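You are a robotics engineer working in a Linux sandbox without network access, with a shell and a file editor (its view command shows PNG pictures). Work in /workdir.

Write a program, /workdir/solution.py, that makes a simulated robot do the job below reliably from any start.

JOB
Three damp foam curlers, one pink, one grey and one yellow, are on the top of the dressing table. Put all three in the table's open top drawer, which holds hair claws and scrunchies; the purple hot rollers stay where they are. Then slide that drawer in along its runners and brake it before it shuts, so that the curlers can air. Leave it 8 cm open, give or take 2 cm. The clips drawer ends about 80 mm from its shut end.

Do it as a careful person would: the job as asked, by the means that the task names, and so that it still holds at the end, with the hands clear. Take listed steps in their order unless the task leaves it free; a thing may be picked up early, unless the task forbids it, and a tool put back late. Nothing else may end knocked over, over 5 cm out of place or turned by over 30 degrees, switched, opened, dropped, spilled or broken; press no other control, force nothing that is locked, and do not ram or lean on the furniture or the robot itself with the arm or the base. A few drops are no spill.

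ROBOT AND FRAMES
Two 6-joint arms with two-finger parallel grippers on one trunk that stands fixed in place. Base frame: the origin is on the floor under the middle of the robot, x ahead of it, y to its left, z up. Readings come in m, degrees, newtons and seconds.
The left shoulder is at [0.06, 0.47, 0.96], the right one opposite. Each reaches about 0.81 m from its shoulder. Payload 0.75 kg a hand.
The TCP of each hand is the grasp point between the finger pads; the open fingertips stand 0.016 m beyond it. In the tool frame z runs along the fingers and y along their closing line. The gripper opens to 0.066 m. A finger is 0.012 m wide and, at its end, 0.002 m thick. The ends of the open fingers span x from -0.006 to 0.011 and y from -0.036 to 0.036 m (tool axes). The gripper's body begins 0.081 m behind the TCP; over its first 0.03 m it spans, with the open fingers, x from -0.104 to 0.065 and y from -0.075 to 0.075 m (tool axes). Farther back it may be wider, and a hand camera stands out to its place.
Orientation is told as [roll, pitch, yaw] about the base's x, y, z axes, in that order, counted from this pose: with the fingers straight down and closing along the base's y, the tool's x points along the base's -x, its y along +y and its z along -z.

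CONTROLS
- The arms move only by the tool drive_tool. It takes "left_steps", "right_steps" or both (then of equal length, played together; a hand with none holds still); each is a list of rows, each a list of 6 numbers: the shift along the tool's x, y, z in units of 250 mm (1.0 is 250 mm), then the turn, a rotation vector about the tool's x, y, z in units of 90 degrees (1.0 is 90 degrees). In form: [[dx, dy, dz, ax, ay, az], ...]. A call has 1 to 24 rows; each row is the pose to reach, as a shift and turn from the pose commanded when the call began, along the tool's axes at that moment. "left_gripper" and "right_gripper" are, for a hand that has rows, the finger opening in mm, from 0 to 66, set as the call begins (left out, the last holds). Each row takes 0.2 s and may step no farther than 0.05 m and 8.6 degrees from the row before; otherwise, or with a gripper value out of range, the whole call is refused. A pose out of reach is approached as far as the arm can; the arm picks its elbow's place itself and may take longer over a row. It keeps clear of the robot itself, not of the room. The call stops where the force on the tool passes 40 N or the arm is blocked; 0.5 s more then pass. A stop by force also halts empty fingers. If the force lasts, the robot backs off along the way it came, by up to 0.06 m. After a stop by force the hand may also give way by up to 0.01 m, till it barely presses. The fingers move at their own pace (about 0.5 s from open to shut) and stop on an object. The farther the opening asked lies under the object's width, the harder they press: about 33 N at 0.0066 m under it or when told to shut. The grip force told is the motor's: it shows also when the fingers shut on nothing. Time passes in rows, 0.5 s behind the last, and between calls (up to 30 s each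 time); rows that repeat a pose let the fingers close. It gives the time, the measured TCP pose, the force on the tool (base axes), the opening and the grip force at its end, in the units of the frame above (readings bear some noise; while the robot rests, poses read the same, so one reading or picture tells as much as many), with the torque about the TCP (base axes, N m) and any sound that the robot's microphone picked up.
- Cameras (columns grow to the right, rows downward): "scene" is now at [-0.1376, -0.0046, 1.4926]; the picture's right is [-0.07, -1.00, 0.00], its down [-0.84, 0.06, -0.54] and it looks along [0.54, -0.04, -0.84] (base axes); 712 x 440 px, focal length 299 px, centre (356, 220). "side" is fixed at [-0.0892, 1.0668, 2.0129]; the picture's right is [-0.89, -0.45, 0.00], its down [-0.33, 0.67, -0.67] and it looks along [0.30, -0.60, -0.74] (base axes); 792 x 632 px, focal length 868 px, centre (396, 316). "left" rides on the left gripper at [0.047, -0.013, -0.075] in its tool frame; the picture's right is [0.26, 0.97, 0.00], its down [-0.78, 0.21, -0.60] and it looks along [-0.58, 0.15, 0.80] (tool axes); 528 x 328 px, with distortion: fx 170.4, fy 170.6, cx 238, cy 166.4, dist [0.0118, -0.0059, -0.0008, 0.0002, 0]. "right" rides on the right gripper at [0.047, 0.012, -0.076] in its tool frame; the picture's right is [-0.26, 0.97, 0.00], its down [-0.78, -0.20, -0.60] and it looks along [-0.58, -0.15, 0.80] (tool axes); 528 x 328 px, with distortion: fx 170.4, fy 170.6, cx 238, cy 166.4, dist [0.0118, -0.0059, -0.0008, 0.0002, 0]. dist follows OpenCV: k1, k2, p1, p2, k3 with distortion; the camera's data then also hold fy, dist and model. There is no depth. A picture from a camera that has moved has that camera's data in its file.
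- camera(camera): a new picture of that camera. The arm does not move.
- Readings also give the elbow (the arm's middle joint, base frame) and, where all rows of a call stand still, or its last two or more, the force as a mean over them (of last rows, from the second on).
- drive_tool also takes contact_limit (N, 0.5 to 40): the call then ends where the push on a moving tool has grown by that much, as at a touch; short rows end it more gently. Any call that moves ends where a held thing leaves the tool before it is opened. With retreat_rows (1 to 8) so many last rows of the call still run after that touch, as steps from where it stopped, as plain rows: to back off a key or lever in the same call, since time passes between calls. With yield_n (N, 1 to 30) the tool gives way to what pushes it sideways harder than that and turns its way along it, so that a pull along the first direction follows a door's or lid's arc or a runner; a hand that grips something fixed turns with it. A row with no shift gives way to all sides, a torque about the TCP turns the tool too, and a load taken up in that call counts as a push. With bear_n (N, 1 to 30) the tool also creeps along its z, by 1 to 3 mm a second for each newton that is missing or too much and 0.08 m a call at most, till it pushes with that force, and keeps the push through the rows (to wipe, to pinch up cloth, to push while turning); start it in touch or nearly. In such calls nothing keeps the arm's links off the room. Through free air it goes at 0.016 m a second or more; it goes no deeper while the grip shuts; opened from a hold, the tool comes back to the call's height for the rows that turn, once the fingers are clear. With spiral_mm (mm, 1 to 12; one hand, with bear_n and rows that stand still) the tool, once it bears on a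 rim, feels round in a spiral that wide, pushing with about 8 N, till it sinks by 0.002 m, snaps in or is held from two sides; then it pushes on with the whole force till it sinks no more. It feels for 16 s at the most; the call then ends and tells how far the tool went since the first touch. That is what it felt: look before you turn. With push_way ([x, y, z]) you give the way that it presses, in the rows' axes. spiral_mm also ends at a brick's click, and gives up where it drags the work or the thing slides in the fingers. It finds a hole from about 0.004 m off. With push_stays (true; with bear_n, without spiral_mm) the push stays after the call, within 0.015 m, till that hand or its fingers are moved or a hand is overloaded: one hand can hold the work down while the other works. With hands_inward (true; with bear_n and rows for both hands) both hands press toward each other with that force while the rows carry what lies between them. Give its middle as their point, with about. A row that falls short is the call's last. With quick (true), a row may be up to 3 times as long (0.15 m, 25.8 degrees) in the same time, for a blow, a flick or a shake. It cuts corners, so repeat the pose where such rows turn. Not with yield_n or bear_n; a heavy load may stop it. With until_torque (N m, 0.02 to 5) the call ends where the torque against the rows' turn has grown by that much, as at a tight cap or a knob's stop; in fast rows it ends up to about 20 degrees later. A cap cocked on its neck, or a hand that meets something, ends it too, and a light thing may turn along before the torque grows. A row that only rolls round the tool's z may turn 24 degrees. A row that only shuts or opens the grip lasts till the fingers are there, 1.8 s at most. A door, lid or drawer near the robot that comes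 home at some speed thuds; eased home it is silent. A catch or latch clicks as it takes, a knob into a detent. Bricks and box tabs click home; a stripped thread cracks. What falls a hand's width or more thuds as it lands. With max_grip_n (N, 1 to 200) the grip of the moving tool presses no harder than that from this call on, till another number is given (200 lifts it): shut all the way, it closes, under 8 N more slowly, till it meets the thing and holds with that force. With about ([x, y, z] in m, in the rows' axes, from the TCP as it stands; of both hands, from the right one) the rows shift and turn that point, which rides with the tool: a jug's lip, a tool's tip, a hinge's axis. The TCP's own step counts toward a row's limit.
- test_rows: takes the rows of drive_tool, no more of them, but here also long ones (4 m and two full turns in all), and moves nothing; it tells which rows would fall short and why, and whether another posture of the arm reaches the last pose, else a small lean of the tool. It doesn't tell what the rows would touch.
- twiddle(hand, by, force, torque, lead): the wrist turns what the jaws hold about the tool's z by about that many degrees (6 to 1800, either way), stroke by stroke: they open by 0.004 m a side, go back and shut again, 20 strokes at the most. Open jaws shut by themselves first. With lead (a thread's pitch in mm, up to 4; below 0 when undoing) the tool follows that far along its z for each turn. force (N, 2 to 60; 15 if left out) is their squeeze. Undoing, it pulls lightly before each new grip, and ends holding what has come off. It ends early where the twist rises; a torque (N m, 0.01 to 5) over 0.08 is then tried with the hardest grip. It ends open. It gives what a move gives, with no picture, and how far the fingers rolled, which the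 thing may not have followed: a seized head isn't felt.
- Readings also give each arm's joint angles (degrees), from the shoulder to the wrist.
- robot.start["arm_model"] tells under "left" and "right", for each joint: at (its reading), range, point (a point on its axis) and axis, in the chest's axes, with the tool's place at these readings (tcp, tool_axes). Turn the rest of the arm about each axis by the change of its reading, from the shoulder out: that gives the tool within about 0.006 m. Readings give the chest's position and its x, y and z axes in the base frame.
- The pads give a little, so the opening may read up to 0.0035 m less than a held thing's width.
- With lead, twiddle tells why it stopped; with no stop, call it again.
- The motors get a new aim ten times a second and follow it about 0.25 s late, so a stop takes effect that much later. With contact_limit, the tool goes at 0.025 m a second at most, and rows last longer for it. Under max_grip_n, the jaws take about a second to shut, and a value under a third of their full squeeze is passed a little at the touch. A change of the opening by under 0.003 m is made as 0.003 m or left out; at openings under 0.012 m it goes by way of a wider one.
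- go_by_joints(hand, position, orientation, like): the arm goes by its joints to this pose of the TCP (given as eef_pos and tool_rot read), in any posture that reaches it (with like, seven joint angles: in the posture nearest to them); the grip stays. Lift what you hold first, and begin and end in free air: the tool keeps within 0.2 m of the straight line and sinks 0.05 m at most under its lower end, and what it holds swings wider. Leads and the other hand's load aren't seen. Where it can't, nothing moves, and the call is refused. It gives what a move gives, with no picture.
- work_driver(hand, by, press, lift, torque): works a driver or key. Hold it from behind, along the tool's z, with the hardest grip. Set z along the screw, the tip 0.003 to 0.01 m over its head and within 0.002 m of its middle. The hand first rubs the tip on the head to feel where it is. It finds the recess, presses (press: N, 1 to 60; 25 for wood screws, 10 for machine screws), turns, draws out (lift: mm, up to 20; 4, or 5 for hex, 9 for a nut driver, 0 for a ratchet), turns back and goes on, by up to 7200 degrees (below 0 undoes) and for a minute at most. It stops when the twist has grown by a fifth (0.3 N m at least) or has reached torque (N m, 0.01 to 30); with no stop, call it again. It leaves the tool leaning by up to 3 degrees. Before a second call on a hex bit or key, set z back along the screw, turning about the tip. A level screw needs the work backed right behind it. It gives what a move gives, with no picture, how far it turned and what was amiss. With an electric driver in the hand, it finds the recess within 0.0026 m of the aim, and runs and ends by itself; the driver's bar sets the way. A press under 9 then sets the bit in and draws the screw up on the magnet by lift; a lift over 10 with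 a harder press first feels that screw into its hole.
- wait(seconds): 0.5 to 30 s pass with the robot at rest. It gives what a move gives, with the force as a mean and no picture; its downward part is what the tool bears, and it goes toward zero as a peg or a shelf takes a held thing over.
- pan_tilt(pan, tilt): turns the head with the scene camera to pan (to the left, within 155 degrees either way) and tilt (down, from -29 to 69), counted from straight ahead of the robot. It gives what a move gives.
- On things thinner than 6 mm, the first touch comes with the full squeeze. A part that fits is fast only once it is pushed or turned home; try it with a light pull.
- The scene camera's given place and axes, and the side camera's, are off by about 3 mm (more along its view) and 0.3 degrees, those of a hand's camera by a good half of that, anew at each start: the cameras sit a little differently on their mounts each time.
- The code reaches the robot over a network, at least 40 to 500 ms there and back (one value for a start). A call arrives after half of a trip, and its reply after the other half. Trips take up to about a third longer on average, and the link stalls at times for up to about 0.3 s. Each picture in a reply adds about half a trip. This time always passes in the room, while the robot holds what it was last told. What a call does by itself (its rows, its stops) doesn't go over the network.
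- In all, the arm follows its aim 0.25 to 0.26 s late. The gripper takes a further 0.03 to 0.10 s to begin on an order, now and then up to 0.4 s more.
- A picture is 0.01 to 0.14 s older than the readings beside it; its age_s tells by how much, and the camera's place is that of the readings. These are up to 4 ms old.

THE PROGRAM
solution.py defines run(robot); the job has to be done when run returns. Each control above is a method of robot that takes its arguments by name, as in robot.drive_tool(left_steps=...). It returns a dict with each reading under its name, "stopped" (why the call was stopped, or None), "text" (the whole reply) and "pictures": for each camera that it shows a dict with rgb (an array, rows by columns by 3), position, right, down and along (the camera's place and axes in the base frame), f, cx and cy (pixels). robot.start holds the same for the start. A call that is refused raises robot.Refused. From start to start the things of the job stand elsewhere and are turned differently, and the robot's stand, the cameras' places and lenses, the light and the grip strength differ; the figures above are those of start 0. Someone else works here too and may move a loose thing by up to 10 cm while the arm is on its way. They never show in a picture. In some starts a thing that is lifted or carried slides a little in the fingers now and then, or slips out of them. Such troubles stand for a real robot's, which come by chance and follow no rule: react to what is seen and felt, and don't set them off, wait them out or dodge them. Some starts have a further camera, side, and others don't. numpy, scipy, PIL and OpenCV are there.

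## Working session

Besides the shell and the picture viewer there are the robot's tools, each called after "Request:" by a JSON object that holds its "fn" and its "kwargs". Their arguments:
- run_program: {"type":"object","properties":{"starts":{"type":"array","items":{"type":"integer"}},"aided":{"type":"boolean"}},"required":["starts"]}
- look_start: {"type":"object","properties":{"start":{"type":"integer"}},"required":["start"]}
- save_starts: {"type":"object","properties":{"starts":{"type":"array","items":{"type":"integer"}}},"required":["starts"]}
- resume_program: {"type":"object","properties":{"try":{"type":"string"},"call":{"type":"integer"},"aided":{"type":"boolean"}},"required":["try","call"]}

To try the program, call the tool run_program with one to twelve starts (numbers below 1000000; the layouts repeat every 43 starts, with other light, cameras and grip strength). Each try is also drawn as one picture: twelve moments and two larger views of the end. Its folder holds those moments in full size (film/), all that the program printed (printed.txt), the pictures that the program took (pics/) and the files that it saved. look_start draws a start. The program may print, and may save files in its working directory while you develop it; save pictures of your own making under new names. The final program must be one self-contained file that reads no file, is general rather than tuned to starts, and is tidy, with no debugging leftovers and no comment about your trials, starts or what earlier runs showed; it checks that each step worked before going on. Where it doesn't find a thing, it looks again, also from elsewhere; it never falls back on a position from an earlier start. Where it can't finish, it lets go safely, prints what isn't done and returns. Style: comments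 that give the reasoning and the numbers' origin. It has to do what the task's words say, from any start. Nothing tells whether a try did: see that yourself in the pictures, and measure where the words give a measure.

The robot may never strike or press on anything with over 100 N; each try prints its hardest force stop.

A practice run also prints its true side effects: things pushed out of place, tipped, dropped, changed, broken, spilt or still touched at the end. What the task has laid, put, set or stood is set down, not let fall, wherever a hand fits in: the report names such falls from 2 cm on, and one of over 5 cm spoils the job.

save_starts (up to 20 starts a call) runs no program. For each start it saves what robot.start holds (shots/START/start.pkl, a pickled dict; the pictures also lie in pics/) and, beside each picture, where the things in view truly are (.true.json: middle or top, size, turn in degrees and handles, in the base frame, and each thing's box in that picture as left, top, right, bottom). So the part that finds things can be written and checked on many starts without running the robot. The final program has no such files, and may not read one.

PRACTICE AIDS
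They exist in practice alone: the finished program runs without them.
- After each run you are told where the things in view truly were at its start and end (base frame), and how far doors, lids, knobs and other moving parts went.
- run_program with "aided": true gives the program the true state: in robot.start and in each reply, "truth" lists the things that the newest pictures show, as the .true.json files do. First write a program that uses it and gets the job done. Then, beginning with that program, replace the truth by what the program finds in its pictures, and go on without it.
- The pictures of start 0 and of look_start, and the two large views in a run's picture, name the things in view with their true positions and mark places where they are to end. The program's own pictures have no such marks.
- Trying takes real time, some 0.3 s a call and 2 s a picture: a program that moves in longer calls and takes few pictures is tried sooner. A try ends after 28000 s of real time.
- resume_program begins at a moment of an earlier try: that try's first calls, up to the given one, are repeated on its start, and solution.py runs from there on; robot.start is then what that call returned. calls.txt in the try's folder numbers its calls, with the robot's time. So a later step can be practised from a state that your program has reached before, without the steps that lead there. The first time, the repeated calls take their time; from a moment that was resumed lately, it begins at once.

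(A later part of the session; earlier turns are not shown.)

```bash
cd /workdir/dev && sed -n 820,1200p core.py; cat dbg.py; cat sm.py
```

```text
            raise Mishap("no curler on the top is within reach")
        return max(grasps, key=lambda grasp: grasp.score
                   - 0.02 * np.linalg.norm(grasp.curler.centre - grasp.arm.shoulder))

    def approach(self):
        """Hover before a curler. Plan anew if the hand's camera shows that any was moved."""
        for _ in range(4):
            grasp = self.choose_grasp()
            arm = grasp.arm
            self.other(arm).park()
            point = pick_point(grasp.curler, grasp.axes)
            hover = hover_point(arm, point, grasp.axes)
            arm.move(hover, grasp.axes)
            arm.move(point - STAND_OFF * grasp.axes[:, 2], grasp.axes)
            view = self.look(arm.side)
            changed = False
            for colour, known in list(self.waiting.items()):
                seen = find_resting(view, colour, TOP_Z, self.on_top, self.HAND_SLACK)
                wanted = known is grasp.curler
                if wanted and seen is None:
                    raise Mishap(f"the {colour} curler is no longer where it was seen")
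                if wanted or (seen and seen.match > 0.88):
                    # The two cameras disagree by up to 0.02 m on a curler that has stayed.
                    moved = (np.linalg.norm(seen.centre - known.centre) > 0.025
                             or abs(seen.axis @ known.axis) < 0.95)
                    changed |= moved
                    if wanted or moved:
                        self.waiting[colour] = seen
            curler = self.waiting[grasp.curler.colour]
            if not changed and arm.spare_reach(pick_point(curler, grasp.axes), grasp.axes) >= 0:
                return grasp._replace(curler=curler)
            arm.move(hover, grasp.axes)
        raise Mishap("the curlers do not stay put")

    def close_in(self, arm, curler, axes, point_on, doubt):
        """Bring the open fingers round a curler by the hand's own camera, and shut them.
        The arm's errors cancel as the curler comes between the pads."""
        # Across the curler, the pads are 0.012 m wide. Along the closing line the fingers
        # have 0.009 m or more to spare. Along the curler, a grip 0.005 m off still holds.
        tolerance = np.array([0.0035, 0.005, 0.005])
        # A joint that reverses sticks for up to 0.02 m, so a miss that one nudge does
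        # not cure gets a new run-up.
        for back in (0.05, 0.02, 0, 0, 0.04, 0.015, 0, 0):
            arm.move(point_on(curler, axes) - back * axes[:, 2], axes, step=0.02)
            seen = find_near(self.look(arm.side), curler, doubt)
            if seen is None or np.linalg.norm(seen.centre - curler.centre) > 0.025:
                raise Mishap(f"the {curler.colour} curler is not before the {arm.side} hand")
            curler = seen
            miss = point_on(curler, axes) - arm.position
            miss = abs(miss @ frame_about(curler.axis, axes[:, 1]))
            if np.all(miss < tolerance):
                break
        if np.any(miss > 2 * tolerance):
            raise Mishap(f"the {arm.side} hand does not get round the {curler.colour} curler")
        arm.grip(pointing_from(curler, axes))

    def pick(self):
        """Take a curler and lift it. Returns the arm and its pose at the grip."""
        arm, curler, axes, opening, _ = self.approach()
        hover = hover_point(arm, pick_point(curler, axes), axes)
        if abs(arm.opening - opening) > 0.003:
            arm.release(opening)
        doubt = (0.015, 0.015, 0.007, 4, 4) if curler.upright else (0.015, 0.007, 0.015, 4, 15)
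        try:
            self.close_in(arm, curler, axes, pick_point, doubt)
            origin = arm.position, axes
            # Straight up at first; the joints' friction swallows 0.02 m of this.
            arm.move(arm.position + 0.055 * UP - 0.015 * axes[:, 2], axes, step=0.02)
            arm.move(hover, axes)
        except Mishap:
            if not arm.held:
                arm.release(opening)
                arm.move(hover, axes)
            raise
        return arm, origin

    # ---- passing it to the other hand

    def other(self, arm):
        return self.arms[arm is self.arms[0]]

    def berth(self, arm, holds=None):
        holds = holds or [(tilt, arm.held) for tilt in range(-35, 41, 5)]
        return plan_berth(arm, holds, self.table, self.floor, self.stowed.values())

    def bring_over_drawer(self, arm, position, axes):
        """Carry along the top as far as the drawer, not across the open floor."""
        u, v, _ = self.table.from_base(arm.position)
        if abs(v) > WALL_HALF:
            corner = self.table.to_base([min(u, 0.03), np.sign(v) * (WALL_HALF - 0.03), CARRY_Z])
            for pitch in (35, 45, 55, 65):
                raised = aim(heading_of(corner - arm.shoulder), pitch)
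                if arm.spare_reach(corner, raised) > 0:
                    arm.move(corner, raised)
                    break
        arm.move(position, axes)

    def hand_over(self, giver, tilt):
        """Pass the curler on above the drawer. The giver rolls over so that the free end
        points at the taker, whose fingers close crosswise to the giver's and so cannot
        meet them. The taker grips askew by the tilt that it will need in the drawer."""
        taker, side = self.other(giver), giver.outward
        # Midway between the shoulders, as far as that is well over the drawer.
        line = self.table.to_base(grid([-self.table.gap / 2], np.linspace(-0.08, 0.08, 9), [1.0]))
        place = min(line.reshape(-1, 3), key=lambda point: abs(point[1]))
        slant = np.degrees(np.arctan2(giver.held.axis[0], giver.held.axis[2]))
        # The hands share the slant so that neither wrist comes near to straight. A curler
        # that was taken lying points up from the fingers already and needs no roll.
        pitch = 90 - 0.4 * abs(slant)
        turns = [aim(-90 * side, 45)]
        turns += [aim(-90 * side, pitch, -roll * side) for roll in ((90, 180) if slant > 0 else (0,))]
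        self.bring_over_drawer(giver, place, turns[0])
        done = 1
        try:
            for axes in turns[1:]:
                giver.move(place, axes)
                done += 1
            self.take_from(giver, taker, tilt)
        finally:
            # Back the way it turned: the wrist's roll ends at 175 degrees.
            for axes in reversed(turns[:min(done, len(turns) - 1)]):
                giver.move(place + [0, 0.17 * side, 0.05], axes)
        return taker

    def take_from(self, giver, taker, tilt):
        doubt = (0.015, 0.015, 0.015, 6, 12)
        for tries_left in (2, 1, 0):
            if taker.opening < WIDE - 0.003:
                taker.release()
            curler = giver.load()
            for back in (STAND_OFF + 0.02, STAND_OFF):
                # The camera's side of the hand faces the robot, clear of the table.
                closing = np.cross(curler.axis, [1.0, 0.0, 0.0])
                axes = frame_about(-curler.axis, closing) @ turn(TOOL_Y, -tilt)
                ready = grip_point(pointing_from(curler, axes), axes) - back * axes[:, 2]
                taker.move(ready, axes)
                giver.check_hold()
                curler = find_near(self.look(taker.side), curler, doubt) or curler
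            try:
                self.close_in(taker, pointing_from(curler, axes), axes, grip_point, doubt)
                break
            except Mishap:
                taker.release()
                taker.move(ready, axes)
                giver.check_hold()
                if not tries_left:
                    raise
        away = giver.position - 0.07 * giver.load().axis
        # As the giver eases, the foam flattens the other way, and the taker's fingers
        # need a moment to follow it. The giver steadies the curler till they have.
        for _ in range(3):
            giver.set_fingers(giver.opening + 0.0035, rows=4)
            if taker.opening < giver.opening - 0.004:
                break
        taker.check_hold()
        giver.release()
        giver.move(away, step=0.02)
        taker.check_hold()

    # ---- setting it down

    def line_up(self, arm):
        """Hover over a berth, and see on the way whether the curler has slid in the fingers."""
        if berth := self.berth(arm):
            above = np.append(berth.position[:2], CLEAR_Z)
            self.bring_over_drawer(arm, hover_point(arm, above, berth.axes), berth.axes)
            seen = find_near(self.look(arm.side), arm.load(), (0.008, 0.001, 0.012, 2, 10))
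            if seen and seen.match > 0.87:
                arm.held = seen.into(arm.position, arm.axes)
            return self.berth(arm) or berth
        raise Mishap(f"the {arm.side} hand does not reach the drawer's floor")

    def stow(self, arm):
        """Set the held curler on the drawer's floor and take the hand out."""
        berth = self.line_up(arm)
        for shift in (0.0, -0.012, 0.012):  # if the hand meets the drawer's mouth, try beside it
            position, axes = berth.position + shift * self.table.inward, berth.axes
            above = np.append(position[:2], CLEAR_Z)
            arm.move(above, axes)
            # This far down only the fingers are in the mouth; from there on, feel the way.
            arm.move(np.append(position[:2], FRONT_Z + 0.02), axes, step=0.02)
            # Aim 0.005 m deep, as the arm may read that much low; a scrunchie is 0.02 m thick.
            if arm.lower(position - 0.005 * UP, axes) < 0.035:
                break
            arm.move(above, axes, step=0.02)
        else:
            raise Mishap("the hand does not get down into the drawer")
        self.stowed[arm.held.colour] = arm.load()
        arm.release(0.048)  # wider open, the gripper would fill the drawer's mouth
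        arm.move(position + 0.06 * UP, axes, step=0.012)
        arm.move(above, axes, step=0.025)

    def put_back(self, arm, position, axes):
        """Set a curler that cannot be stowed down where it was taken."""
        hover = hover_point(arm, position, axes)
        arm.move(hover, axes)
        arm.move(position + 0.04 * UP, axes)
        arm.lower(position - 0.005 * UP, axes)
        arm.release(0.052)
        arm.move(hover, axes)

    def deliver(self, arm):
        """Stow the held curler, by the other hand if that one has a clearly better berth."""
        own = self.berth(arm)
        passed = self.berth(self.other(arm), [(t, upright_hold(t)) for t in range(0, 26, 5)])
        if passed and (own is None or passed.score > own.score + 0.016):  # 0.004 m of room
            arm = self.hand_over(arm, passed.tilt)
        self.stow(arm)

    def fetch_one(self):
        picker, origin = self.pick()
        try:
            self.deliver(picker)
        except Mishap as mishap:
            holder = next((arm for arm in self.arms if arm.still_holds()), None)
            if holder is None:
                raise
            print(f"Trying another way: {mishap}.")
            self.other(holder).park()
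            if holder is picker and self.berth(holder) is None:
                self.put_back(picker, *origin)
            else:
                self.stow(holder)

    def stow_curlers(self):
        """Three rounds do it; the others are for curlers that were moved or have slipped."""
        for _ in range(9):
            self.survey()
            if not self.waiting:
                return
            try:
                self.fetch_one()
            except Mishap as mishap:
                if any(arm.still_holds() for arm in self.arms):
                    raise
                print(f"Looking again: {mishap}.")
        self.survey()

    # ---- the drawer

    def measure_opening(self):
        """Bring the drawer's opening up to date; False if its front is hidden."""
        opening = find_opening(self.look("scene"), self.table)
        self.table.opening = opening or self.table.opening
        return opening is not None

    def reach_before_drawer(self, u, z):
        """Put shut fingertips before the drawer's front, as near to its middle as an arm
        reaches all the way in. Returns that arm."""
        table, axes = self.table, aim(self.table.heading, PUSH_PITCH[0])
        last = u + table.opening - WANTED_OPENING
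        choices = [(min(0.03, *(arm.spare_reach(table.to_base(place), axes) for place in
                                ([u, v, CLEAR_Z], [u, v, z], [last, v, z]))) - 0.1 * abs(v), arm, v)
                   for v in np.linspace(-0.15, 0.15, 7) for arm in reversed(self.arms)]
        _, arm, v = max(choices, key=lambda choice: choice[0])
        arm.set_fingers(0)
        arm.move(table.to_base([u, v, CLEAR_Z]), axes)
        arm.move(table.to_base([u, v, FRONT_Z + 0.05]), axes)
        if arm.lower(table.to_base([u, v, z]), axes) > 0.012:
            arm.park()
            raise Mishap("the fingers do not get down before the drawer")
        return arm

    def slide_drawer(self):
        """Slide the drawer in with the fingertips on its front, in ever shorter and slower
        strokes, measuring after each, so that it comes to rest at the wanted opening.

        A stretching arm's friction reads as 20 N and more, which together with the drawer's
        drag would pass the 40 N stop. So the hand pushes by swinging from the wrist."""
        table = self.table
        trail = FRONT_THICKNESS + 0.012  # of the TCP behind the front's inner face, in touch
        first, z = -table.gap - trail - 0.023, FRONT_Z - 0.016
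        arm = self.reach_before_drawer(first, z)
        u, v, _ = table.from_base(arm.position)
        hanging = aim(table.heading, PUSH_PITCH[0])
        try:
            for _ in range(30):
                rest = table.opening - WANTED_OPENING
                if rest < OPENING_TOLERANCE / 4:
                    break
                stroke = np.clip(0.7 * rest, 0.007, 0.025)
                pitch = np.degrees(np.arcsin(arm.axes[:, 2] @ table.inward + stroke / HAND))
                if pitch > PUSH_PITCH[1]:  # off the front, bring the wrist up for a new swing
                    arm.move(table.to_base([u - 0.03, v, z]), hanging)
                    u, v, _ = table.from_base(arm.position)
                    continue
                arm.move(table.to_base([u + stroke, v, z]), aim(table.heading, pitch),
                         step=min(0.006, stroke / 3))
                (u, v, _), before = table.from_base(arm.position), table.opening
                table.opening = min(before, SETBACK - u - trail)  # holds while the front is hidden
                if self.measure_opening() and table.opening < before - 0.003:
                    trail = -table.gap - u
        finally:
            arm.move(table.to_base([max(u - 0.05, first), v, z + 0.01]), hanging, step=0.015)
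            arm.park()

    def do(self):
        self.locate_table()
        self.stow_curlers()
        if self.waiting:
            raise Mishap("not all curlers could be taken from the top")
        for _ in range(4):
            try:
                self.slide_drawer()
            except Mishap as mishap:
                print(f"Starting over at the drawer: {mishap}.")
            if not self.measure_opening():
                self.locate_table()
            if self.table.opening < WANTED_OPENING + OPENING_TOLERANCE / 2:
                break

    def let_go(self):
        """Set down what a hand still holds on whatever is under it, and clear the hands."""
        for arm in self.arms:
            try:
                if arm.held:
                    arm.move(arm.position - 0.02 * UP)  # takes up the joints' friction
                    arm.lower(np.append(arm.position[:2], FLOOR_Z + RADIUS), arm.axes)
                    arm.release(0.048)
                arm.park()
            except (Mishap, self.robot.Refused) as mishap:
                print(f"The {arm.side} hand is not clear: {mishap}.")

    def report(self):
        undone = [f"the {colour} curler is not seen in the drawer"
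                  for colour in HUES if colour not in self.stowed]
        if self.table is None or abs(self.table.opening - WANTED_OPENING) > OPENING_TOLERANCE:
            undone.append("the drawer does not stand 8 cm open")
        if undone:
            print("Not done: " + "; ".join(undone) + ".")
        else:
            print(f"Done: the curlers are in the drawer, {1000 * self.table.opening:.0f} mm open.")


def run(robot):
    job = Job(robot)
    try:
        job.do()
    except (Mishap, robot.Refused) as mishap:
        print(f"Giving up: {mishap}.")
        job.let_go()
    job.report()


# ======== debug wrapper
import pickle, sys, time as _time
np.set_printoptions(precision=1, suppress=True, linewidth=250)
_run = run; _LOG = []; _TXT = []; _S = {}
def _p(*a): _TXT.append(' '.join(str(x) for x in a))
def _who():
    f = sys._getframe(2); n = []
    while f and len(n) < 2:
        if f.f_code.co_name not in ('move', '_move', 'w', '_look'): n.append(f.f_code.co_name)
        f = f.f_back
    return '<'.join(n)
class _R:
    def __init__(s, r): s.r = r
    def __getattr__(s, k): return getattr(s.r, k)
    def camera(s, camera):
        d = s.r.camera(camera=camera); j = _S['job']
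        _LOG.append({**{k: v for k, v in j.readings.items() if k not in ('arm_model', 'truth')}, **d, 'white': j.whites.get(camera), 'tag': _who()})
        _S['truth'] = d.get('truth'); _p(f'  [pic {len(_LOG)-1} {camera}]', [t['now'] for t in d.get('truth', []) if t['name'] == 'clips drawer' and 'now' in t and t['now'] != .21] or '')
        return d
_i = Job.__init__
def _init(s, r): _i(s, r); _S['job'] = s
Job.__init__ = _init
_m = Arm.move
def _move(s, position, axes=None, step=0.04):
    a = s.axes if axes is None else axes
    try: return _m(s, position, axes, step)
    finally:
        r = s.readings; t = _S['job'].table
        _p(r['t'], s.side[0], _who(), 'at', np.int32((t.from_base(s.position) if t else s.position) * 1000), 'err', (s.position - position) @ a * 1000, '%.0fdeg' % np.degrees(Rotation.from_matrix(s.axes @ a.T).magnitude()), 'F', np.int32(r[s.side + '_ft_force']), 'op', s.opening, 'q', np.int32(r[s.side + '_joint angles'])[[0, 1, 3, 4, 5, 6]], (r["stopped"] or "").replace("the force on the tool changed by as much as was asked", "touch").split(";")[0][11:90])
Arm.move = _move
_f = Arm.set_fingers
def _sf(s, *a, **k):
    _f(s, *a, **k); r = s.readings; _p(r['t'], s.side[0], 'fingers', a, r['left_opening'], r['right_opening'], r[s.side + '_grip_force'], r['stopped'] or '')
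Arm.set_fingers = _sf
_d = Arm.drive
def _drv(s, *a, **k):
    o = _d(s, *a, **k)
    for l in s.readings['text'].split('\n'):
        if 'sound' in l or 'heard' in l or 'thud' in l: _p('   SOUND', l)
    return o
Arm.drive = _drv
def _desc(c):
    if c is None: return None
    j = _S['job']; s = f'{c.colour} {j.table.from_base(c.centre)*1000} tilt {np.degrees(np.arccos(min(1,abs(c.axis[2])))):.0f} m {c.match:.2f}'
    cam = list(_LOG[-1]['pictures'])[0]
    for a in j.arms:
        if a.side == cam:
            h = pointing_from(c, a.axes).into(a.position, a.axes); s += f' tool {h.centre*1000} {np.degrees(np.arctan2(h.axis[:2], h.axis[2]))}'
    T = [t for t in _S.get('truth') or [] if t['name'] == 'foam curler']
    if T:
        t = min(T, key=lambda t: np.linalg.norm(t['centre'] - c.centre)); s += f" vs true {(c.centre-t['centre'])*1000} tilt {t['tilt']}"
    return s
def _wrap(name, show):
    f = globals()[name]
    def w(*a, **k):
        t0 = _time.time(); o = f(*a, **k); _p('    ', name, show(o, a), '(%.1fs)' % (_time.time() - t0) if _time.time() - t0 > 1 else '')
        if name == 'find_near': _LOG[-1]['guess'] = (a[1].__dict__, a[2])
        return o
    globals()[name] = w
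_wrap('find_resting', lambda o, a: _desc(o) or f'{a[1]} {a[2]} None')
_wrap('find_near', lambda o, a: _desc(o))
_wrap('find_table', lambda o, a: o and (o.origin[:2] * 1000, round(float(o.heading), 1), round(float(o.opening), 4)))
_wrap('find_opening', lambda o, a: o and round(o, 4))
_wrap('plan_grasp', lambda o, a: o and f'{o.arm.side} {o.curler.colour} pitch {np.degrees(np.arccos(-o.axes[2,2])):.0f} swing {heading_of(o.axes[:,2])-heading_of(o.curler.centre-o.arm.shoulder):.0f} open {o.opening} score {o.score*1000:.1f}')
_wrap('plan_berth', lambda o, a: o and f'{a[0].side} {a[2].from_base(o.position)*1000} tilt {o.tilt} score {o.score*1000:.1f}')
def run(robot):
    try: _run(_R(robot))
    finally:
        for d in _LOG:
            for p in d['pictures'].values(): p['rgb'] = cv2.imencode('.png', p['rgb'])[1]
        pickle.dump(_LOG, open('log.pkl', 'wb')); open('trace.txt', 'w').write('\n'.join(_TXT) + '\n')
# one-paragraph summary of each trace of a run
import sys,glob,re,numpy as np
for d in sorted(glob.glob(f'/workdir/runs/{int(sys.argv[1]):03d}_*'),key=lambda d:int(d.split('start')[1])):
    try: L=open(d+'/trace.txt').read().split('\n')
    except: continue
    F=lambda l: np.array(re.search(r'F \[(.*?)\]',l)[1].split(),float)
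    at=lambda l: re.search(r'at \[(.*?)\]',l)[1].split()
    push=[int(np.linalg.norm(F(l))) for l in L if 'slide_drawer<do' in l]
    side=[l.split()[1] for l in L if 'slide_drawer<do' in l][:1]
    o=[]
    for i,l in enumerate(L):
        if 'fingers (0,)' in l and 'find_near' in L[i-1]:
            n=0;k=i-1
            while 'close_in' in L[k-2]: n+=1;k-=3
            o.append('%s%d%s'%(l.split()[1].upper(),n,re.sub(r'\s+',' ',re.search(r'tool (\[.*?\])',L[i-1])[1])))
        if 'fingers (0.048' in l and 'lower' in L[i-1]: o.append('set(%s Fz%d)\n    '%(','.join(at(L[i-1])),F(L[i-1])[2]))
    print(d.split('/')[-1],'maxF',max(int(np.linalg.norm(F(l))) for l in L if ' F [' in l and 'slide_drawer<do' not in l),'push',side,push[2:-1],[l.strip() for l in L if 'SOUND' in l],'\n    ',' '.join(o).strip())
```

```bash
cd /workdir/dev && python3 sm.py 12; tail -40 /workdir/runs/012_start11/trace.txt; cat /workdir/runs/012_start11/printed.txt
```

```text
012_start7 maxF 27 push ['r'] [22, 24, 7, 5, 22, 25, 31, 15, 6, 4, 6, 8, 17, 14] [] 
     L3[ 7.7 -2.7 11.3] R3[ 3.2 1.3 16.5] set(-66,35,711 Fz6)
     L3[ 7. 0.1 13.3] R3[ 3.7 0.4 12.7] set(-67,-13,708 Fz9)
     L3[16.4 2.6 4.9] R3[ 2.4 -0.9 14.6] set(-69,-79,710 Fz8)
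012_start10 maxF 22 push ['l'] [14, 13, 18, 22, 18, 18, 6, 19, 14, 18] [] 
     L4[4.5 0.8 9.8] set(-67,13,707 Fz9)
     L3[ 5.5 -0.8 10.6] set(-68,-36,711 Fz10)
     L3[ 7.3 -0.3 10.7] set(-68,-88,706 Fz6)
012_start11 maxF 36 push [] [] [] 
     L3[ 9.1 -0.1 11.9] R3[ 1.3 -0.8 15.3] set(-66,30,711 Fz10)
     L3[10.9 -1.1 10.8] R3[ 2.4 0.6 15.1] set(-66,-7,711 Fz6)
     L3[14.7 0.2 4.1] set(207,356,887 Fz9)
012_start15 maxF 31 push ['r'] [13, 19, 8, 17, 12, 21, 26, 18, 9, 8, 8, 12, 16] [] 
     L3[10.7 -0.4 9.7] R3[ 1.7 0.3 12.5] set(-65,30,707 Fz10)
     L3[ 8.2 -1. 11. ] R3[ 1. 1.9 13.6] set(-65,-33,708 Fz8)
     L3[12.4 -0.3 9.8] R3[ 0.6 2.2 12.8] set(-65,-87,707 Fz11)
012_start22 maxF 29 push ['r'] [12, 12, 8, 14, 13, 19, 23] [] 
     L3[ 8.9 1. 12. ] R3[ 1.3 -1.3 14.5] set(-69,35,709 Fz6)
     L3[ 7. -0.9 12.2] R3[ 1.5 -2.3 15.8] set(-66,-6,712 Fz9)
     L3[12.1 3.1 8.2] R3[ 1.7 -1.8 14.4] set(-69,-52,710 Fz10)
012_start27 maxF 35 push ['r'] [18, 18, 9, 9, 14, 23, 6, 3, 15, 17] [] 
     L3[ 7.7 0.3 12.1] R3[-0.2 -0.2 14.1] set(-67,26,706 Fz7)
     L3[ 9.3 -0.1 11.6] R4[ 3.8 0.1 12.1] set(-68,-7,707 Fz7)
     L4[13.5 2.1 7.8] R3[-1.3 1.9 12.1] set(-67,-60,705 Fz5)
012_start30 maxF 24 push ['l'] [15, 18, 7, 16, 10, 27, 19, 9, 11, 16, 30] [] 
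     L3[ 9.2 0.5 12.4] set(-69,14,711 Fz9)
     L3[ 5.8 -1.6 8.9] set(-68,-29,707 Fz7)
     L3[12.4 0.7 11. ] set(-69,-83,713 Fz7)
012_start31 maxF 28 push ['r'] [11, 19, 9, 16, 12, 24, 24] [] 
     L3[ 8.4 0.2 11.8] set(-67,32,718 Fz10)
     L3[10.4 0.2 11.4] R3[ 0.8 0.7 13.5] set(-69,-13,706 Fz8)
     L3[11.3 0.4 10.1] R3[ 2.2 1.9 12.6] set(-70,-64,707 Fz7)
205.2 r lower<stow at [-66  -9 820] err [ 0.3 -1.9 -1.4] 0deg F [4 2 5] op 0.0195 q [ 38  38  80  -9  50 -49] 
207.0 r lower<stow at [-66  -9 796] err [ 0.6 -0.6  1.6] 0deg F [3 2 4] op 0.0195 q [ 38  40  81 -10  48 -47] 
208.8 r lower<stow at [-68  -8 774] err [-0.3  0.6  0.2] 0deg F [0 0 4] op 0.0195 q [ 38  43  81 -10  45 -47] 
210.5 r lower<stow at [-68  -9 751] err [0.3 0.8 1.3] 0deg F [-3 -3  4] op 0.0195 q [ 38  45  81 -11  43 -47] 
212.3 r lower<stow at [-69 -10 728] err [1.9 1.9 0.4] 1deg F [-9 -8  6] op 0.0195 q [ 38  48  81 -12  40 -45] 
214.3 r lower<stow at [-66  -7 711] err [-2.1 -2.2 -3.1] 0deg F [-5 -4  6] op 0.0195 q [ 38  50  80 -12  38 -45] 
216.1 r fingers (0.048,) 0.0657 0.0485 0.0 
218.4 r stow<deliver at [-71 -13 752] err [ 4.   8.3 19.4] 1deg F [12 11 -8] op 0.0485 q [ 38  45  81 -11  44 -46] 
221.3 r stow<deliver at [-69 -12 915] err [2.9 2.5 3.7] 1deg F [ 0 -1 -8] op 0.0485 q [ 38  30  73  -8  65 -52] 
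225.9 l park<survey at [-267  759 1128] err [ 7.  -1.5  1.6] 4deg F [ -6  -6 -13] op 0.0657 q [-36 -23  99   3 102 -36] 
230.4 r park<survey at [-330 -439 1130] err [ 8.  -1.5 -0.1] 3deg F [-6  5 -8] op 0.0485 q [-36 -22  99   2 103 -36] 
  [pic 23 scene] 
     find_table (array([ 559.1, -145.9]), 2.9, 0.211) 
     find_resting grey [211.7 348.8 891.1] tilt 0 m 0.90 vs true [5.6 3.3 0.1] tilt 0 
     plan_grasp left grey pitch 55 swing 15 open 0.066 score 19.9 
     plan_grasp None 
236.5 l approach<pick at [ 141  367 1009] err [8.5 8.8 6. ] 2deg F [-20  10  -2] op 0.0657 q [ 26  34  64 -32  34  40] 
237.9 l approach<pick at [143 357 968] err [-10.3  -0.8  -2.1] 1deg F [ 4 -1  6] op 0.0657 q [ 27  37  69 -43  26  53] 
  [pic 24 left] 
     find_resting grey [215.5 355.9 884.3] tilt 1 m 0.97 tool [ 29.6   8.6 105.7] [55.7 -1. ] vs true [ 9.  10.5 -6.7] tilt 0 
240.6 l close_in<pick at [171 360 920] err [ 9.5 -1.8  0.9] 1deg F [-23  11   2] op 0.0657 q [ 25  45  62 -41  25  49] 
  [pic 25 left] 
     find_near grey [220.2 354.6 883.1] tilt 1 m 0.96 tool [ 1.6  1.  61.9] [53.8 -1.2] vs true [13.7  9.5 -7.9] tilt 0 
242.9 l close_in<pick at [206 356 909] err [-0.2 -0.2  2. ] 0deg F [-29  13   1] op 0.0657 q [ 24  54  46 -32  28  40] 
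  [pic 26 left] 
     find_near grey [217.9 352.9 885.3] tilt 6 m 0.97 tool [12.9 -1.9 23.3] [60.9 -1.1] vs true [11.6  7.7 -5.7] tilt 0 
245.1 l close_in<pick at [221 351 900] err [-0.6 -1.1  1. ] 0deg F [-33  15   1] op 0.0657 q [ 23  61  35 -28  32  35] 
  [pic 27 left] 
     find_near grey [216.5 352.3 886.4] tilt 5 m 0.94 tool [14.7  0.2  4.1] [59.6 -0.1] vs true [10.2  7.  -4.6] tilt 0 
250.2 l fingers (0,) 0.0182 0.0485 7.8 
252.2 l pick<fetch_one at [211 355 933] err [25.9  1.3 19.2] 2deg F [ 24 -11  -5] op 0.0172 q [ 23  57  36 -24  38  31] 
253.6 l pick<fetch_one at [204 355 947] err [23.8 -2.  92.1] 2deg F [-32  16  -2] op 0.0172 q [ 24  53  40 -26  37  32] row 2 (left hand): the force on the tool passed its limit at 40 N (the readings
255.4 l fingers (0,) 0.0172 0.0485 8.6 
256.6 l let_go<run at [205 356 935] err [-6.   0.4 -3.9] 1deg F [ 7 -3  6] op 0.0172 q [ 24  54  42 -27  35  34] 
258.4 l lower<let_go at [206 356 913] err [-0.1 -0.4  1.2] 0deg F [ 7 -4  5] op 0.0172 q [ 24  55  43 -29  32  37] 
260.2 l lower<let_go at [207 355 901] err [-9.4 -0.4 -4.6] 1deg F [ 6 -3  9] op 0.0172 q [ 24  56  45 -32  29  40] 
262.5 l lower<let_go at [207 356 887] err [-8.   0.2 -2.8] 1deg F [-12   6   9] op 0.0162 q [ 24  57  46 -35  27  42] 
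263.9 l fingers (0.048,) 0.0482 0.0485 0.1 
265.2 l park<let_go at [201 359 877] err [39.7  1.9 23.5] 4deg F [-3  1 -8] op 0.0482 q [ 24  58  43 -27  33  35] 
270.5 l park<let_go at [-269  761 1129] err [9.7 0.6 0.5] 4deg F [ 1 -1 -9] op 0.0482 q [-37 -23  99   3 103 -36] 
Giving up: the left arm was stopped in row 2 (left hand): the force on the tool passed its limit at 40 N (the readings are from after the stop); the commanded pose is now the measured one.
Not done: the grey curler is not seen in the drawer; the drawer does not stand 8 cm open.
```

```bash
cd /workdir/runs && ls 012_start7; tail -25 012_start7/trace.txt; cat 012_start7/printed.txt; for s in 27 15 22 10 31 30; do echo $s; cat 012_start$s/printed.txt; done
```

```text
calls.txt
film
film.png
log.pkl
pics
printed.txt
solution.py
trace.txt
     find_opening 0.0861 
323.4 r slide_drawer<do at [-103    0  809] err [-12.   -4.5   0.9] 1deg F [-11 -11   2] op 0.0003 q [ 47  37  85 -15  46  51] 
325.0 r slide_drawer<do at [-95   0 810] err [-1.7  0.5 -3. ] 1deg F [0 1 6] op 0.0003 q [ 46  37  84 -16  44  52] 
  [pic 46 scene] 
     find_opening 0.0856 
326.7 r slide_drawer<do at [-88   0 807] err [-0.3 -0.9 -0.1] 0deg F [0 0 4] op 0.0003 q [ 46  38  84 -19  43  54] 
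  [pic 47 scene] 
     find_opening 0.0856 
328.1 r slide_drawer<do at [-81  -1 805] err [ 0.7 -0.9  1.6] 0deg F [-4 -3  4] op 0.0003 q [ 46  38  84 -22  41  56] 
  [pic 48 scene] 
     find_opening 0.0856 
329.8 r slide_drawer<do at [-77   0 805] err [3.4 1.3 0.3] 1deg F [-4  0  7] op 0.0 q [ 47  39  85 -24  40  58] 
  [pic 49 scene] 
     find_opening 0.0851 
331.4 r slide_drawer<do at [-77   2 803] err [ 7.9  1.8 -0.2] 1deg F [-14  -5   9] op 0.0 q [ 47  39  85 -26  39  60] 
  [pic 50 scene] [0.0872]
     find_opening 0.0866 
333.1 r slide_drawer<do at [-74   3 802] err [5.5 1.3 1.8] 1deg F [-13  -1   7] op 0.0 q [ 47  39  86 -30  38  63] 
  [pic 51 scene] [0.0836]
     find_opening 0.0824 
334.8 r slide_drawer<do at [-110   -3  807] err [-10.4  -7.4  13. ] 1deg F [11 10 -6] op 0.0003 q [ 47  36  87 -15  45  52] 
336.1 r park<slide_drawer at [-114   -6  915] err [ 4.6 -2.3  2.9] 1deg F [ 0  0 -7] op 0.0003 q [ 47  26  81 -12  61  47] 
340.5 r park<slide_drawer at [-336 -471 1127] err [ 3.4 -2.5  2.7] 3deg F [-4  5 -9] op 0.0003 q [-36 -21  98   3 103 -36] 
  [pic 52 scene] 
     find_opening 0.0824 
Looking again: the pink curler is not before the left hand.
Done: the curlers are in the drawer, 82 mm open.
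27
Done: the curlers are in the drawer, 85 mm open.
15
Done: the curlers are in the drawer, 83 mm open.
22
Done: the curlers are in the drawer, 83 mm open.
10
Looking again: the yellow curler is not before the left hand.
Done: the curlers are in the drawer, 85 mm open.
31
Done: the curlers are in the drawer, 84 mm open.
30
Done: the curlers are in the drawer, 81 mm open.
```

View /workdir/runs/012_start7/film.png

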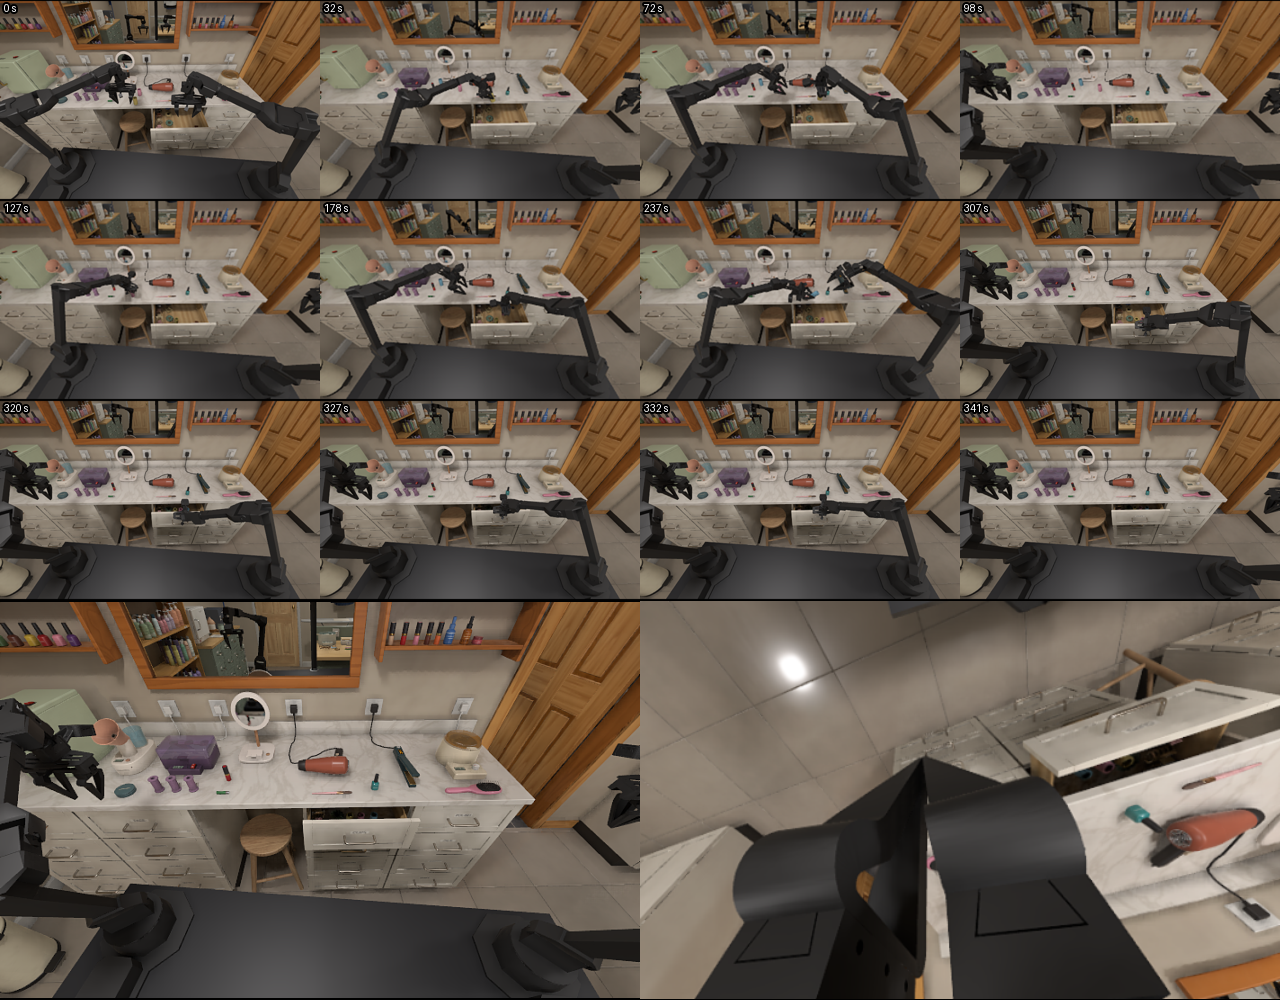

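```bash
cd /workdir/runs && grep -n "slide_drawer\|find_opening\|pic .* scene" 012_start7/trace.txt | tail -70; grep -h "pick<fetch_one" 012_start*/trace.txt
```

```text
3:  [pic 0 scene] 
5:  [pic 1 scene] 
80:  [pic 12 scene] 
99:  [pic 15 scene] 
172:  [pic 26 scene] 
242:  [pic 37 scene] 
245:299.6 r reach_before_drawer<slide_drawer at [-231   -7  915] err [ 1.3 -7.2  4.5] 1deg F [ -6 -10   0] op 0.0003 q [ 58  13 102 -14  57  60] 
246:300.6 r reach_before_drawer<slide_drawer at [-229    4  877] err [-3.5  4.5 -4.1] 1deg F [2 2 5] op 0.0003 q [ 59  17 104 -16  49  63] 
251:307.3 r slide_drawer<do at [-206   -1  805] err [ 1.2 -3.6  1.5] 1deg F [-2 -5  4] op 0.0003 q [ 59  26 108 -32  36  78] 
252:  [pic 38 scene] 
253:     find_opening 0.2087 
254:309.1 r slide_drawer<do at [-193    2  803] err [12.8  4.3 -3.2] 1deg F [-17  -2  11] op 0.0 q [ 60  27 109 -45  33  91] 
255:  [pic 39 scene] [0.2015]
256:     find_opening 0.2004 
257:311.1 r slide_drawer<do at [-171    3  801] err [5.4 1.3 2.9] 1deg F [-20  -9   6] op 0.0 q [ 60  30 109 -63  33 107] 
258:  [pic 40 scene] [0.1759]
259:     find_opening 0.1744 
260:313.0 r slide_drawer<do at [-151    4  799] err [8.6 0.8 1.7] 1deg F [-22 -10   2] op 0.0 q [ 60  33 109 -81  36 123] 
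261:  [pic 41 scene] [0.1535]
262:     find_opening 0.1523 
263:314.6 r slide_drawer<do at [-166   -5  806] err [-13.6 -10.1   4.2] 3deg F [-1 -1 -7] op 0.0003 q [ 52  30  98 -20  41  62] 
264:316.4 r slide_drawer<do at [-143    0  813] err [-1.   4.3 -6.4] 1deg F [-3  4  2] op 0.0 q [ 52  30  99 -29  36  69] 
265:  [pic 42 scene] [0.1535]
266:     find_opening 0.1519 
267:318.2 r slide_drawer<do at [-124    1  811] err [ 2.7  2.2 -7.1] 0deg F [-19  -7   9] op 0.0 q [ 53  32 100 -45  33  83] 
268:  [pic 43 scene] [0.1319]
269:     find_opening 0.131 
270:320.1 r slide_drawer<do at [-99   3 809] err [-1.9  1.9 -1.5] 1deg F [-21 -11   9] op 0.0 q [ 53  34 100 -66  32 102] 
271:  [pic 44 scene] [0.1035]
272:     find_opening 0.1015 
273:321.6 r slide_drawer<do at [-84   4 807] err [ 0.3  1.6 -0.5] 0deg F [-25 -16  11] op 0.0 q [ 53  37  99 -79  33 114] 
274:  [pic 45 scene] [0.0873]
275:     find_opening 0.0861 
276:323.4 r slide_drawer<do at [-103    0  809] err [-12.   -4.5   0.9] 1deg F [-11 -11   2] op 0.0003 q [ 47  37  85 -15  46  51] 
277:325.0 r slide_drawer<do at [-95   0 810] err [-1.7  0.5 -3. ] 1deg F [0 1 6] op 0.0003 q [ 46  37  84 -16  44  52] 
278:  [pic 46 scene] 
279:     find_opening 0.0856 
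280:326.7 r slide_drawer<do at [-88   0 807] err [-0.3 -0.9 -0.1] 0deg F [0 0 4] op 0.0003 q [ 46  38  84 -19  43  54] 
281:  [pic 47 scene] 
282:     find_opening 0.0856 
283:328.1 r slide_drawer<do at [-81  -1 805] err [ 0.7 -0.9  1.6] 0deg F [-4 -3  4] op 0.0003 q [ 46  38  84 -22  41  56] 
284:  [pic 48 scene] 
285:     find_opening 0.0856 
286:329.8 r slide_drawer<do at [-77   0 805] err [3.4 1.3 0.3] 1deg F [-4  0  7] op 0.0 q [ 47  39  85 -24  40  58] 
287:  [pic 49 scene] 
288:     find_opening 0.0851 
289:331.4 r slide_drawer<do at [-77   2 803] err [ 7.9  1.8 -0.2] 1deg F [-14  -5   9] op 0.0 q [ 47  39  85 -26  39  60] 
290:  [pic 50 scene] [0.0872]
291:     find_opening 0.0866 
292:333.1 r slide_drawer<do at [-74   3 802] err [5.5 1.3 1.8] 1deg F [-13  -1   7] op 0.0 q [ 47  39  86 -30  38  63] 
293:  [pic 51 scene] [0.0836]
294:     find_opening 0.0824 
295:334.8 r slide_drawer<do at [-110   -3  807] err [-10.4  -7.4  13. ] 1deg F [11 10 -6] op 0.0003 q [ 47  36  87 -15  45  52] 
296:336.1 r park<slide_drawer at [-114   -6  915] err [ 4.6 -2.3  2.9] 1deg F [ 0  0 -7] op 0.0003 q [ 47  26  81 -12  61  47] 
297:340.5 r park<slide_drawer at [-336 -471 1127] err [ 3.4 -2.5  2.7] 3deg F [-4  5 -9] op 0.0003 q [-36 -21  98   3 103 -36] 
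298:  [pic 52 scene] 
299:     find_opening 0.0824 
19.1 l pick<fetch_one at [  64  410 1008] err [ 7.5 -0.9  9.6] 2deg F [ 2 -1 -8] op 0.066 q [-27 -30 131   0  55   1] 
41.6 l pick<fetch_one at [123 361 958] err [3.8 0.2 8.1] 1deg F [ 0  0 -8] op 0.0202 q [-21 -13 128   0  41   1] 
43.0 l pick<fetch_one at [  92  368 1020] err [-1.3  0.6  0.6] 1deg F [ 0  1 -8] op 0.0202 q [-21 -24 125   0  53   1] 
94.1 l pick<fetch_one at [ 79 239 954] err [8.5 1.  9.8] 2deg F [ 0 -1 -8] op 0.0202 q [  0  -9 125   0  41   0] 
95.5 l pick<fetch_one at [  56  255 1020] err [-1.   0.7  0. ] 1deg F [ 1  1 -7] op 0.0202 q [  0 -20 122   0  52   0] 
146.5 l pick<fetch_one at [218 457 956] err [ 4.4  1.8 11.6] 2deg F [ 0  0 -9] op 0.0222 q [-34   1 111 -11  45  25] 
147.9 l pick<fetch_one at [ 183  443 1020] err [-0.6 -1.7 -0.5] 1deg F [-1  1 -9] op 0.0222 q [-31  -8 111 -11  54  25] 
32.3 l pick<fetch_one at [ 90 389 942] err [14.7  1.8 23.7] 3deg F [-3  0 -9] op 0.0191 q [21 35 64  0 53  0] 
34.0 l pick<fetch_one at [  46  408 1029] err [-5.8  1.7 -7.3] 1deg F [22 -8  4] op 0.0191 q [21 20 73  0 55  0] 
142.4 l pick<fetch_one at [120 319 934] err [20.5 -0.4 26.9] 3deg F [-3  0 -8] op 0.0191 q [25 48 44  0 55  0] 
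144.7 l pick<fetch_one at [  79  341 1031] err [-8.1  2.1 -8.1] 1deg F [ 26 -12   4] op 0.0191 q [25 31 57  0 55  0] 
252.2 l pick<fetch_one at [211 355 933] err [25.9  1.3 19.2] 2deg F [ 24 -11  -5] op 0.0172 q [ 23  57  36 -24  38  31] 
253.6 l pick<fetch_one at [204 355 947] err [23.8 -2.  92.1] 2deg F [-32  16  -2] op 0.0172 q [ 24  53  40 -26  37  32] row 2 (left hand): the force on the tool passed its limit at 40 N (the readings
27.3 l pick<fetch_one at [ 41 347 949] err [12.5  2.1 18.3] 2deg F [ 0  1 -9] op 0.0196 q [ 31  24  82 -12  47  24] 
28.6 l pick<fetch_one at [   7  356 1028] err [-8.2  0.1 -4.8] 1deg F [ 15 -10   3] op 0.0196 q [ 32  12  84 -11  53  23] 
112.6 l pick<fetch_one at [ 98 367 947] err [12.5 -0.5 20.4] 2deg F [-1  0 -9] op 0.0198 q [22 31 70  0 50  0] 
113.9 l pick<fetch_one at [  64  386 1027] err [-5.2  0.9 -5.8] 1deg F [19 -8  3] op 0.0198 q [22 18 76  0 54  0] 
201.9 l pick<fetch_one at [235 335 941] err [22.7  1.6 18.3] 2deg F [ 28 -12  -2] op 0.0206 q [ 24  54  41 -27  36  33] 
203.3 l pick<fetch_one at [ 173  343 1025] err [-3.9  0.  -3.8] 0deg F [ 22 -10   0] op 0.0206 q [ 27  34  62 -31  34  39] 
31.6 l pick<fetch_one at [ 67 312 945] err [15.3  0.6 23.6] 2deg F [ 0  0 -8] op 0.0193 q [27 33 67  0 51  1] 
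32.9 l pick<fetch_one at [  39  326 1027] err [-8.3 -2.2 -4.2] 1deg F [ 17 -10   2] op 0.0193 q [27 22 70  0 56  0] 
127.5 l pick<fetch_one at [ 64 476 951] err [10.6  2.2 20.2] 2deg F [ 1  1 -8] op 0.0195 q [ 21  27  76 -27  62  63] 
128.9 l pick<fetch_one at [  34  453 1020] err [-1.  -1.5 -0.4] 0deg F [ 2  0 -8] op 0.0195 q [ 25  19  76 -27  69  65] 
226.1 l pick<fetch_one at [197 360 937] err [24.9  0.5 23. ] 3deg F [ 1  0 -7] op 0.0181 q [19 49 46  0 42  1] 
227.7 l pick<fetch_one at [ 149  381 1029] err [-8.5 -0.  -4.6] 1deg F [23 -8  1] op 0.0181 q [19 30 62 -1 40  1] 
27.8 l pick<fetch_one at [ 55 347 940] err [13.1  4.7 24.6] 3deg F [ 2 -1 -8] op 0.0198 q [ 39  45  46 -24  72  56] 
29.3 l pick<fetch_one at [  19  336 1021] err [-1.6 -0.8 -0.3] 0deg F [ 7 -5 -5] op 0.0198 q [ 42  36  47 -24  78  56] 
119.4 l pick<fetch_one at [ 77 410 940] err [15.5  0.4 24.2] 3deg F [ 3 -1 -8] op 0.0193 q [25 35 65  0 52  0] 
120.6 l pick<fetch_one at [  40  426 1028] err [-7.9  1.4 -5. ] 1deg F [ 17 -10   2] op 0.0193 q [25 22 71  0 56 -1] 
214.6 l pick<fetch_one at [182 316 931] err [27.   0.9 18.6] 2deg F [ 31 -17  -4] op 0.0184 q [29 56 37  0 32  0] 
216.1 l pick<fetch_one at [ 123  344 1025] err [-4.6  1.4 -3.4] 0deg F [ 23 -13   1] op 0.0184 q [29 33 63  0 28  0] 
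30.8 l pick<fetch_one at [209 356 948] err [14.9 -0.2 23.1] 2deg F [-3  0 -9] op 0.0187 q [ 6 38 58  0 55  0] 
32.3 l pick<fetch_one at [ 170  361 1029] err [-5.3 -0.  -7.5] 1deg F [22 -2  4] op 0.0187 q [ 6 24 66  0 57  0] 
86.9 l pick<fetch_one at [ 59 481 955] err [ 8.7  1.5 11.6] 2deg F [-1  1 -9] op 0.0203 q [  4  13  97 -29  57  68] 
88.4 l pick<fetch_one at [  37  451 1019] err [ 0.9 -0.1  0.1] 0deg F [-1  1 -8] op 0.0203 q [  8   6  95 -28  65  69] 
143.0 l pick<fetch_one at [170 501 951] err [16.2  2.5 19. ] 2deg F [-1  0 -8] op 0.0196 q [  3  32  71 -38  59  70] 
144.5 l pick<fetch_one at [ 144  462 1026] err [-7.  -4.5 -2.9] 1deg F [20 -2  1] op 0.0196 q [  8  23  72 -38  66  71] 
26.6 l pick<fetch_one at [ 61 424 957] err [ 8.1  0.7 17.2] 2deg F [ 0  0 -9] op 0.0203 q [20 13 95  0 48  0] 
27.8 l pick<fetch_one at [  32  434 1023] err [-3.7 -0.3 -2.4] 1deg F [13 -5  0] op 0.0203 q [20  3 96  0 54  0] 
77.5 l pick<fetch_one at [105 337 952] err [12.3  0.2 21. ] 2deg F [ 1 -1 -9] op 0.0203 q [26 26 78  0 47  0] 
78.8 l pick<fetch_one at [  75  353 1028] err [-6.9  0.3 -5.2] 1deg F [18 -8  1] op 0.0203 q [26 14 82  0 52  0] 
168.8 l pick<fetch_one at [173 417 949] err [12.5  0.5 23. ] 2deg F [ 0  0 -8] op 0.0226 q [16 35 61  0 60  0] 
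170.2 l pick<fetch_one at [ 145  427 1025] err [-3.3  1.5 -4.2] 1deg F [17 -5  1] op 0.0203 q [16 25 65  0 64  0] 
26.8 l pick<fetch_one at [ 37 349 948] err [10.6 -1.1 20.1] 2deg F [ 0  0 -7] op 0.0207 q [24 22 82  0 51 -1] 
27.9 l pick<fetch_one at [   9  364 1027] err [-6.4  1.5 -5.1] 1deg F [17 -8  2] op 0.0207 q [24 12 84  0 57 -1] 
108.2 l pick<fetch_one at [109 341 992] err [11.7 -1.  24.8] 2deg F [ 0 -1 -9] op 0.066 q [21 33 58  0 60  0] 
128.4 l pick<fetch_one at [ 69 375 946] err [13.  -0.5 23.5] 3deg F [ 0 -1 -9] op 0.0202 q [19 26 77  0 54 -1] 
129.7 l pick<fetch_one at [  46  388 1027] err [-6.9  1.8 -4.7] 1deg F [18 -6  2] op 0.0202 q [19 16 78  0 59 -1] 
217.2 l pick<fetch_one at [222 498 940] err [23.8 -0.3 11.5] 2deg F [23 -6 -7] op 0.0185 q [ 18  49  60 -77  55  97] 
218.6 l pick<fetch_one at [ 159  457 1023] err [-3.  -0.7 -1.2] 1deg F [22 -9 -2] op 0.0185 q [ 25  35  70 -75  62  98] 
```

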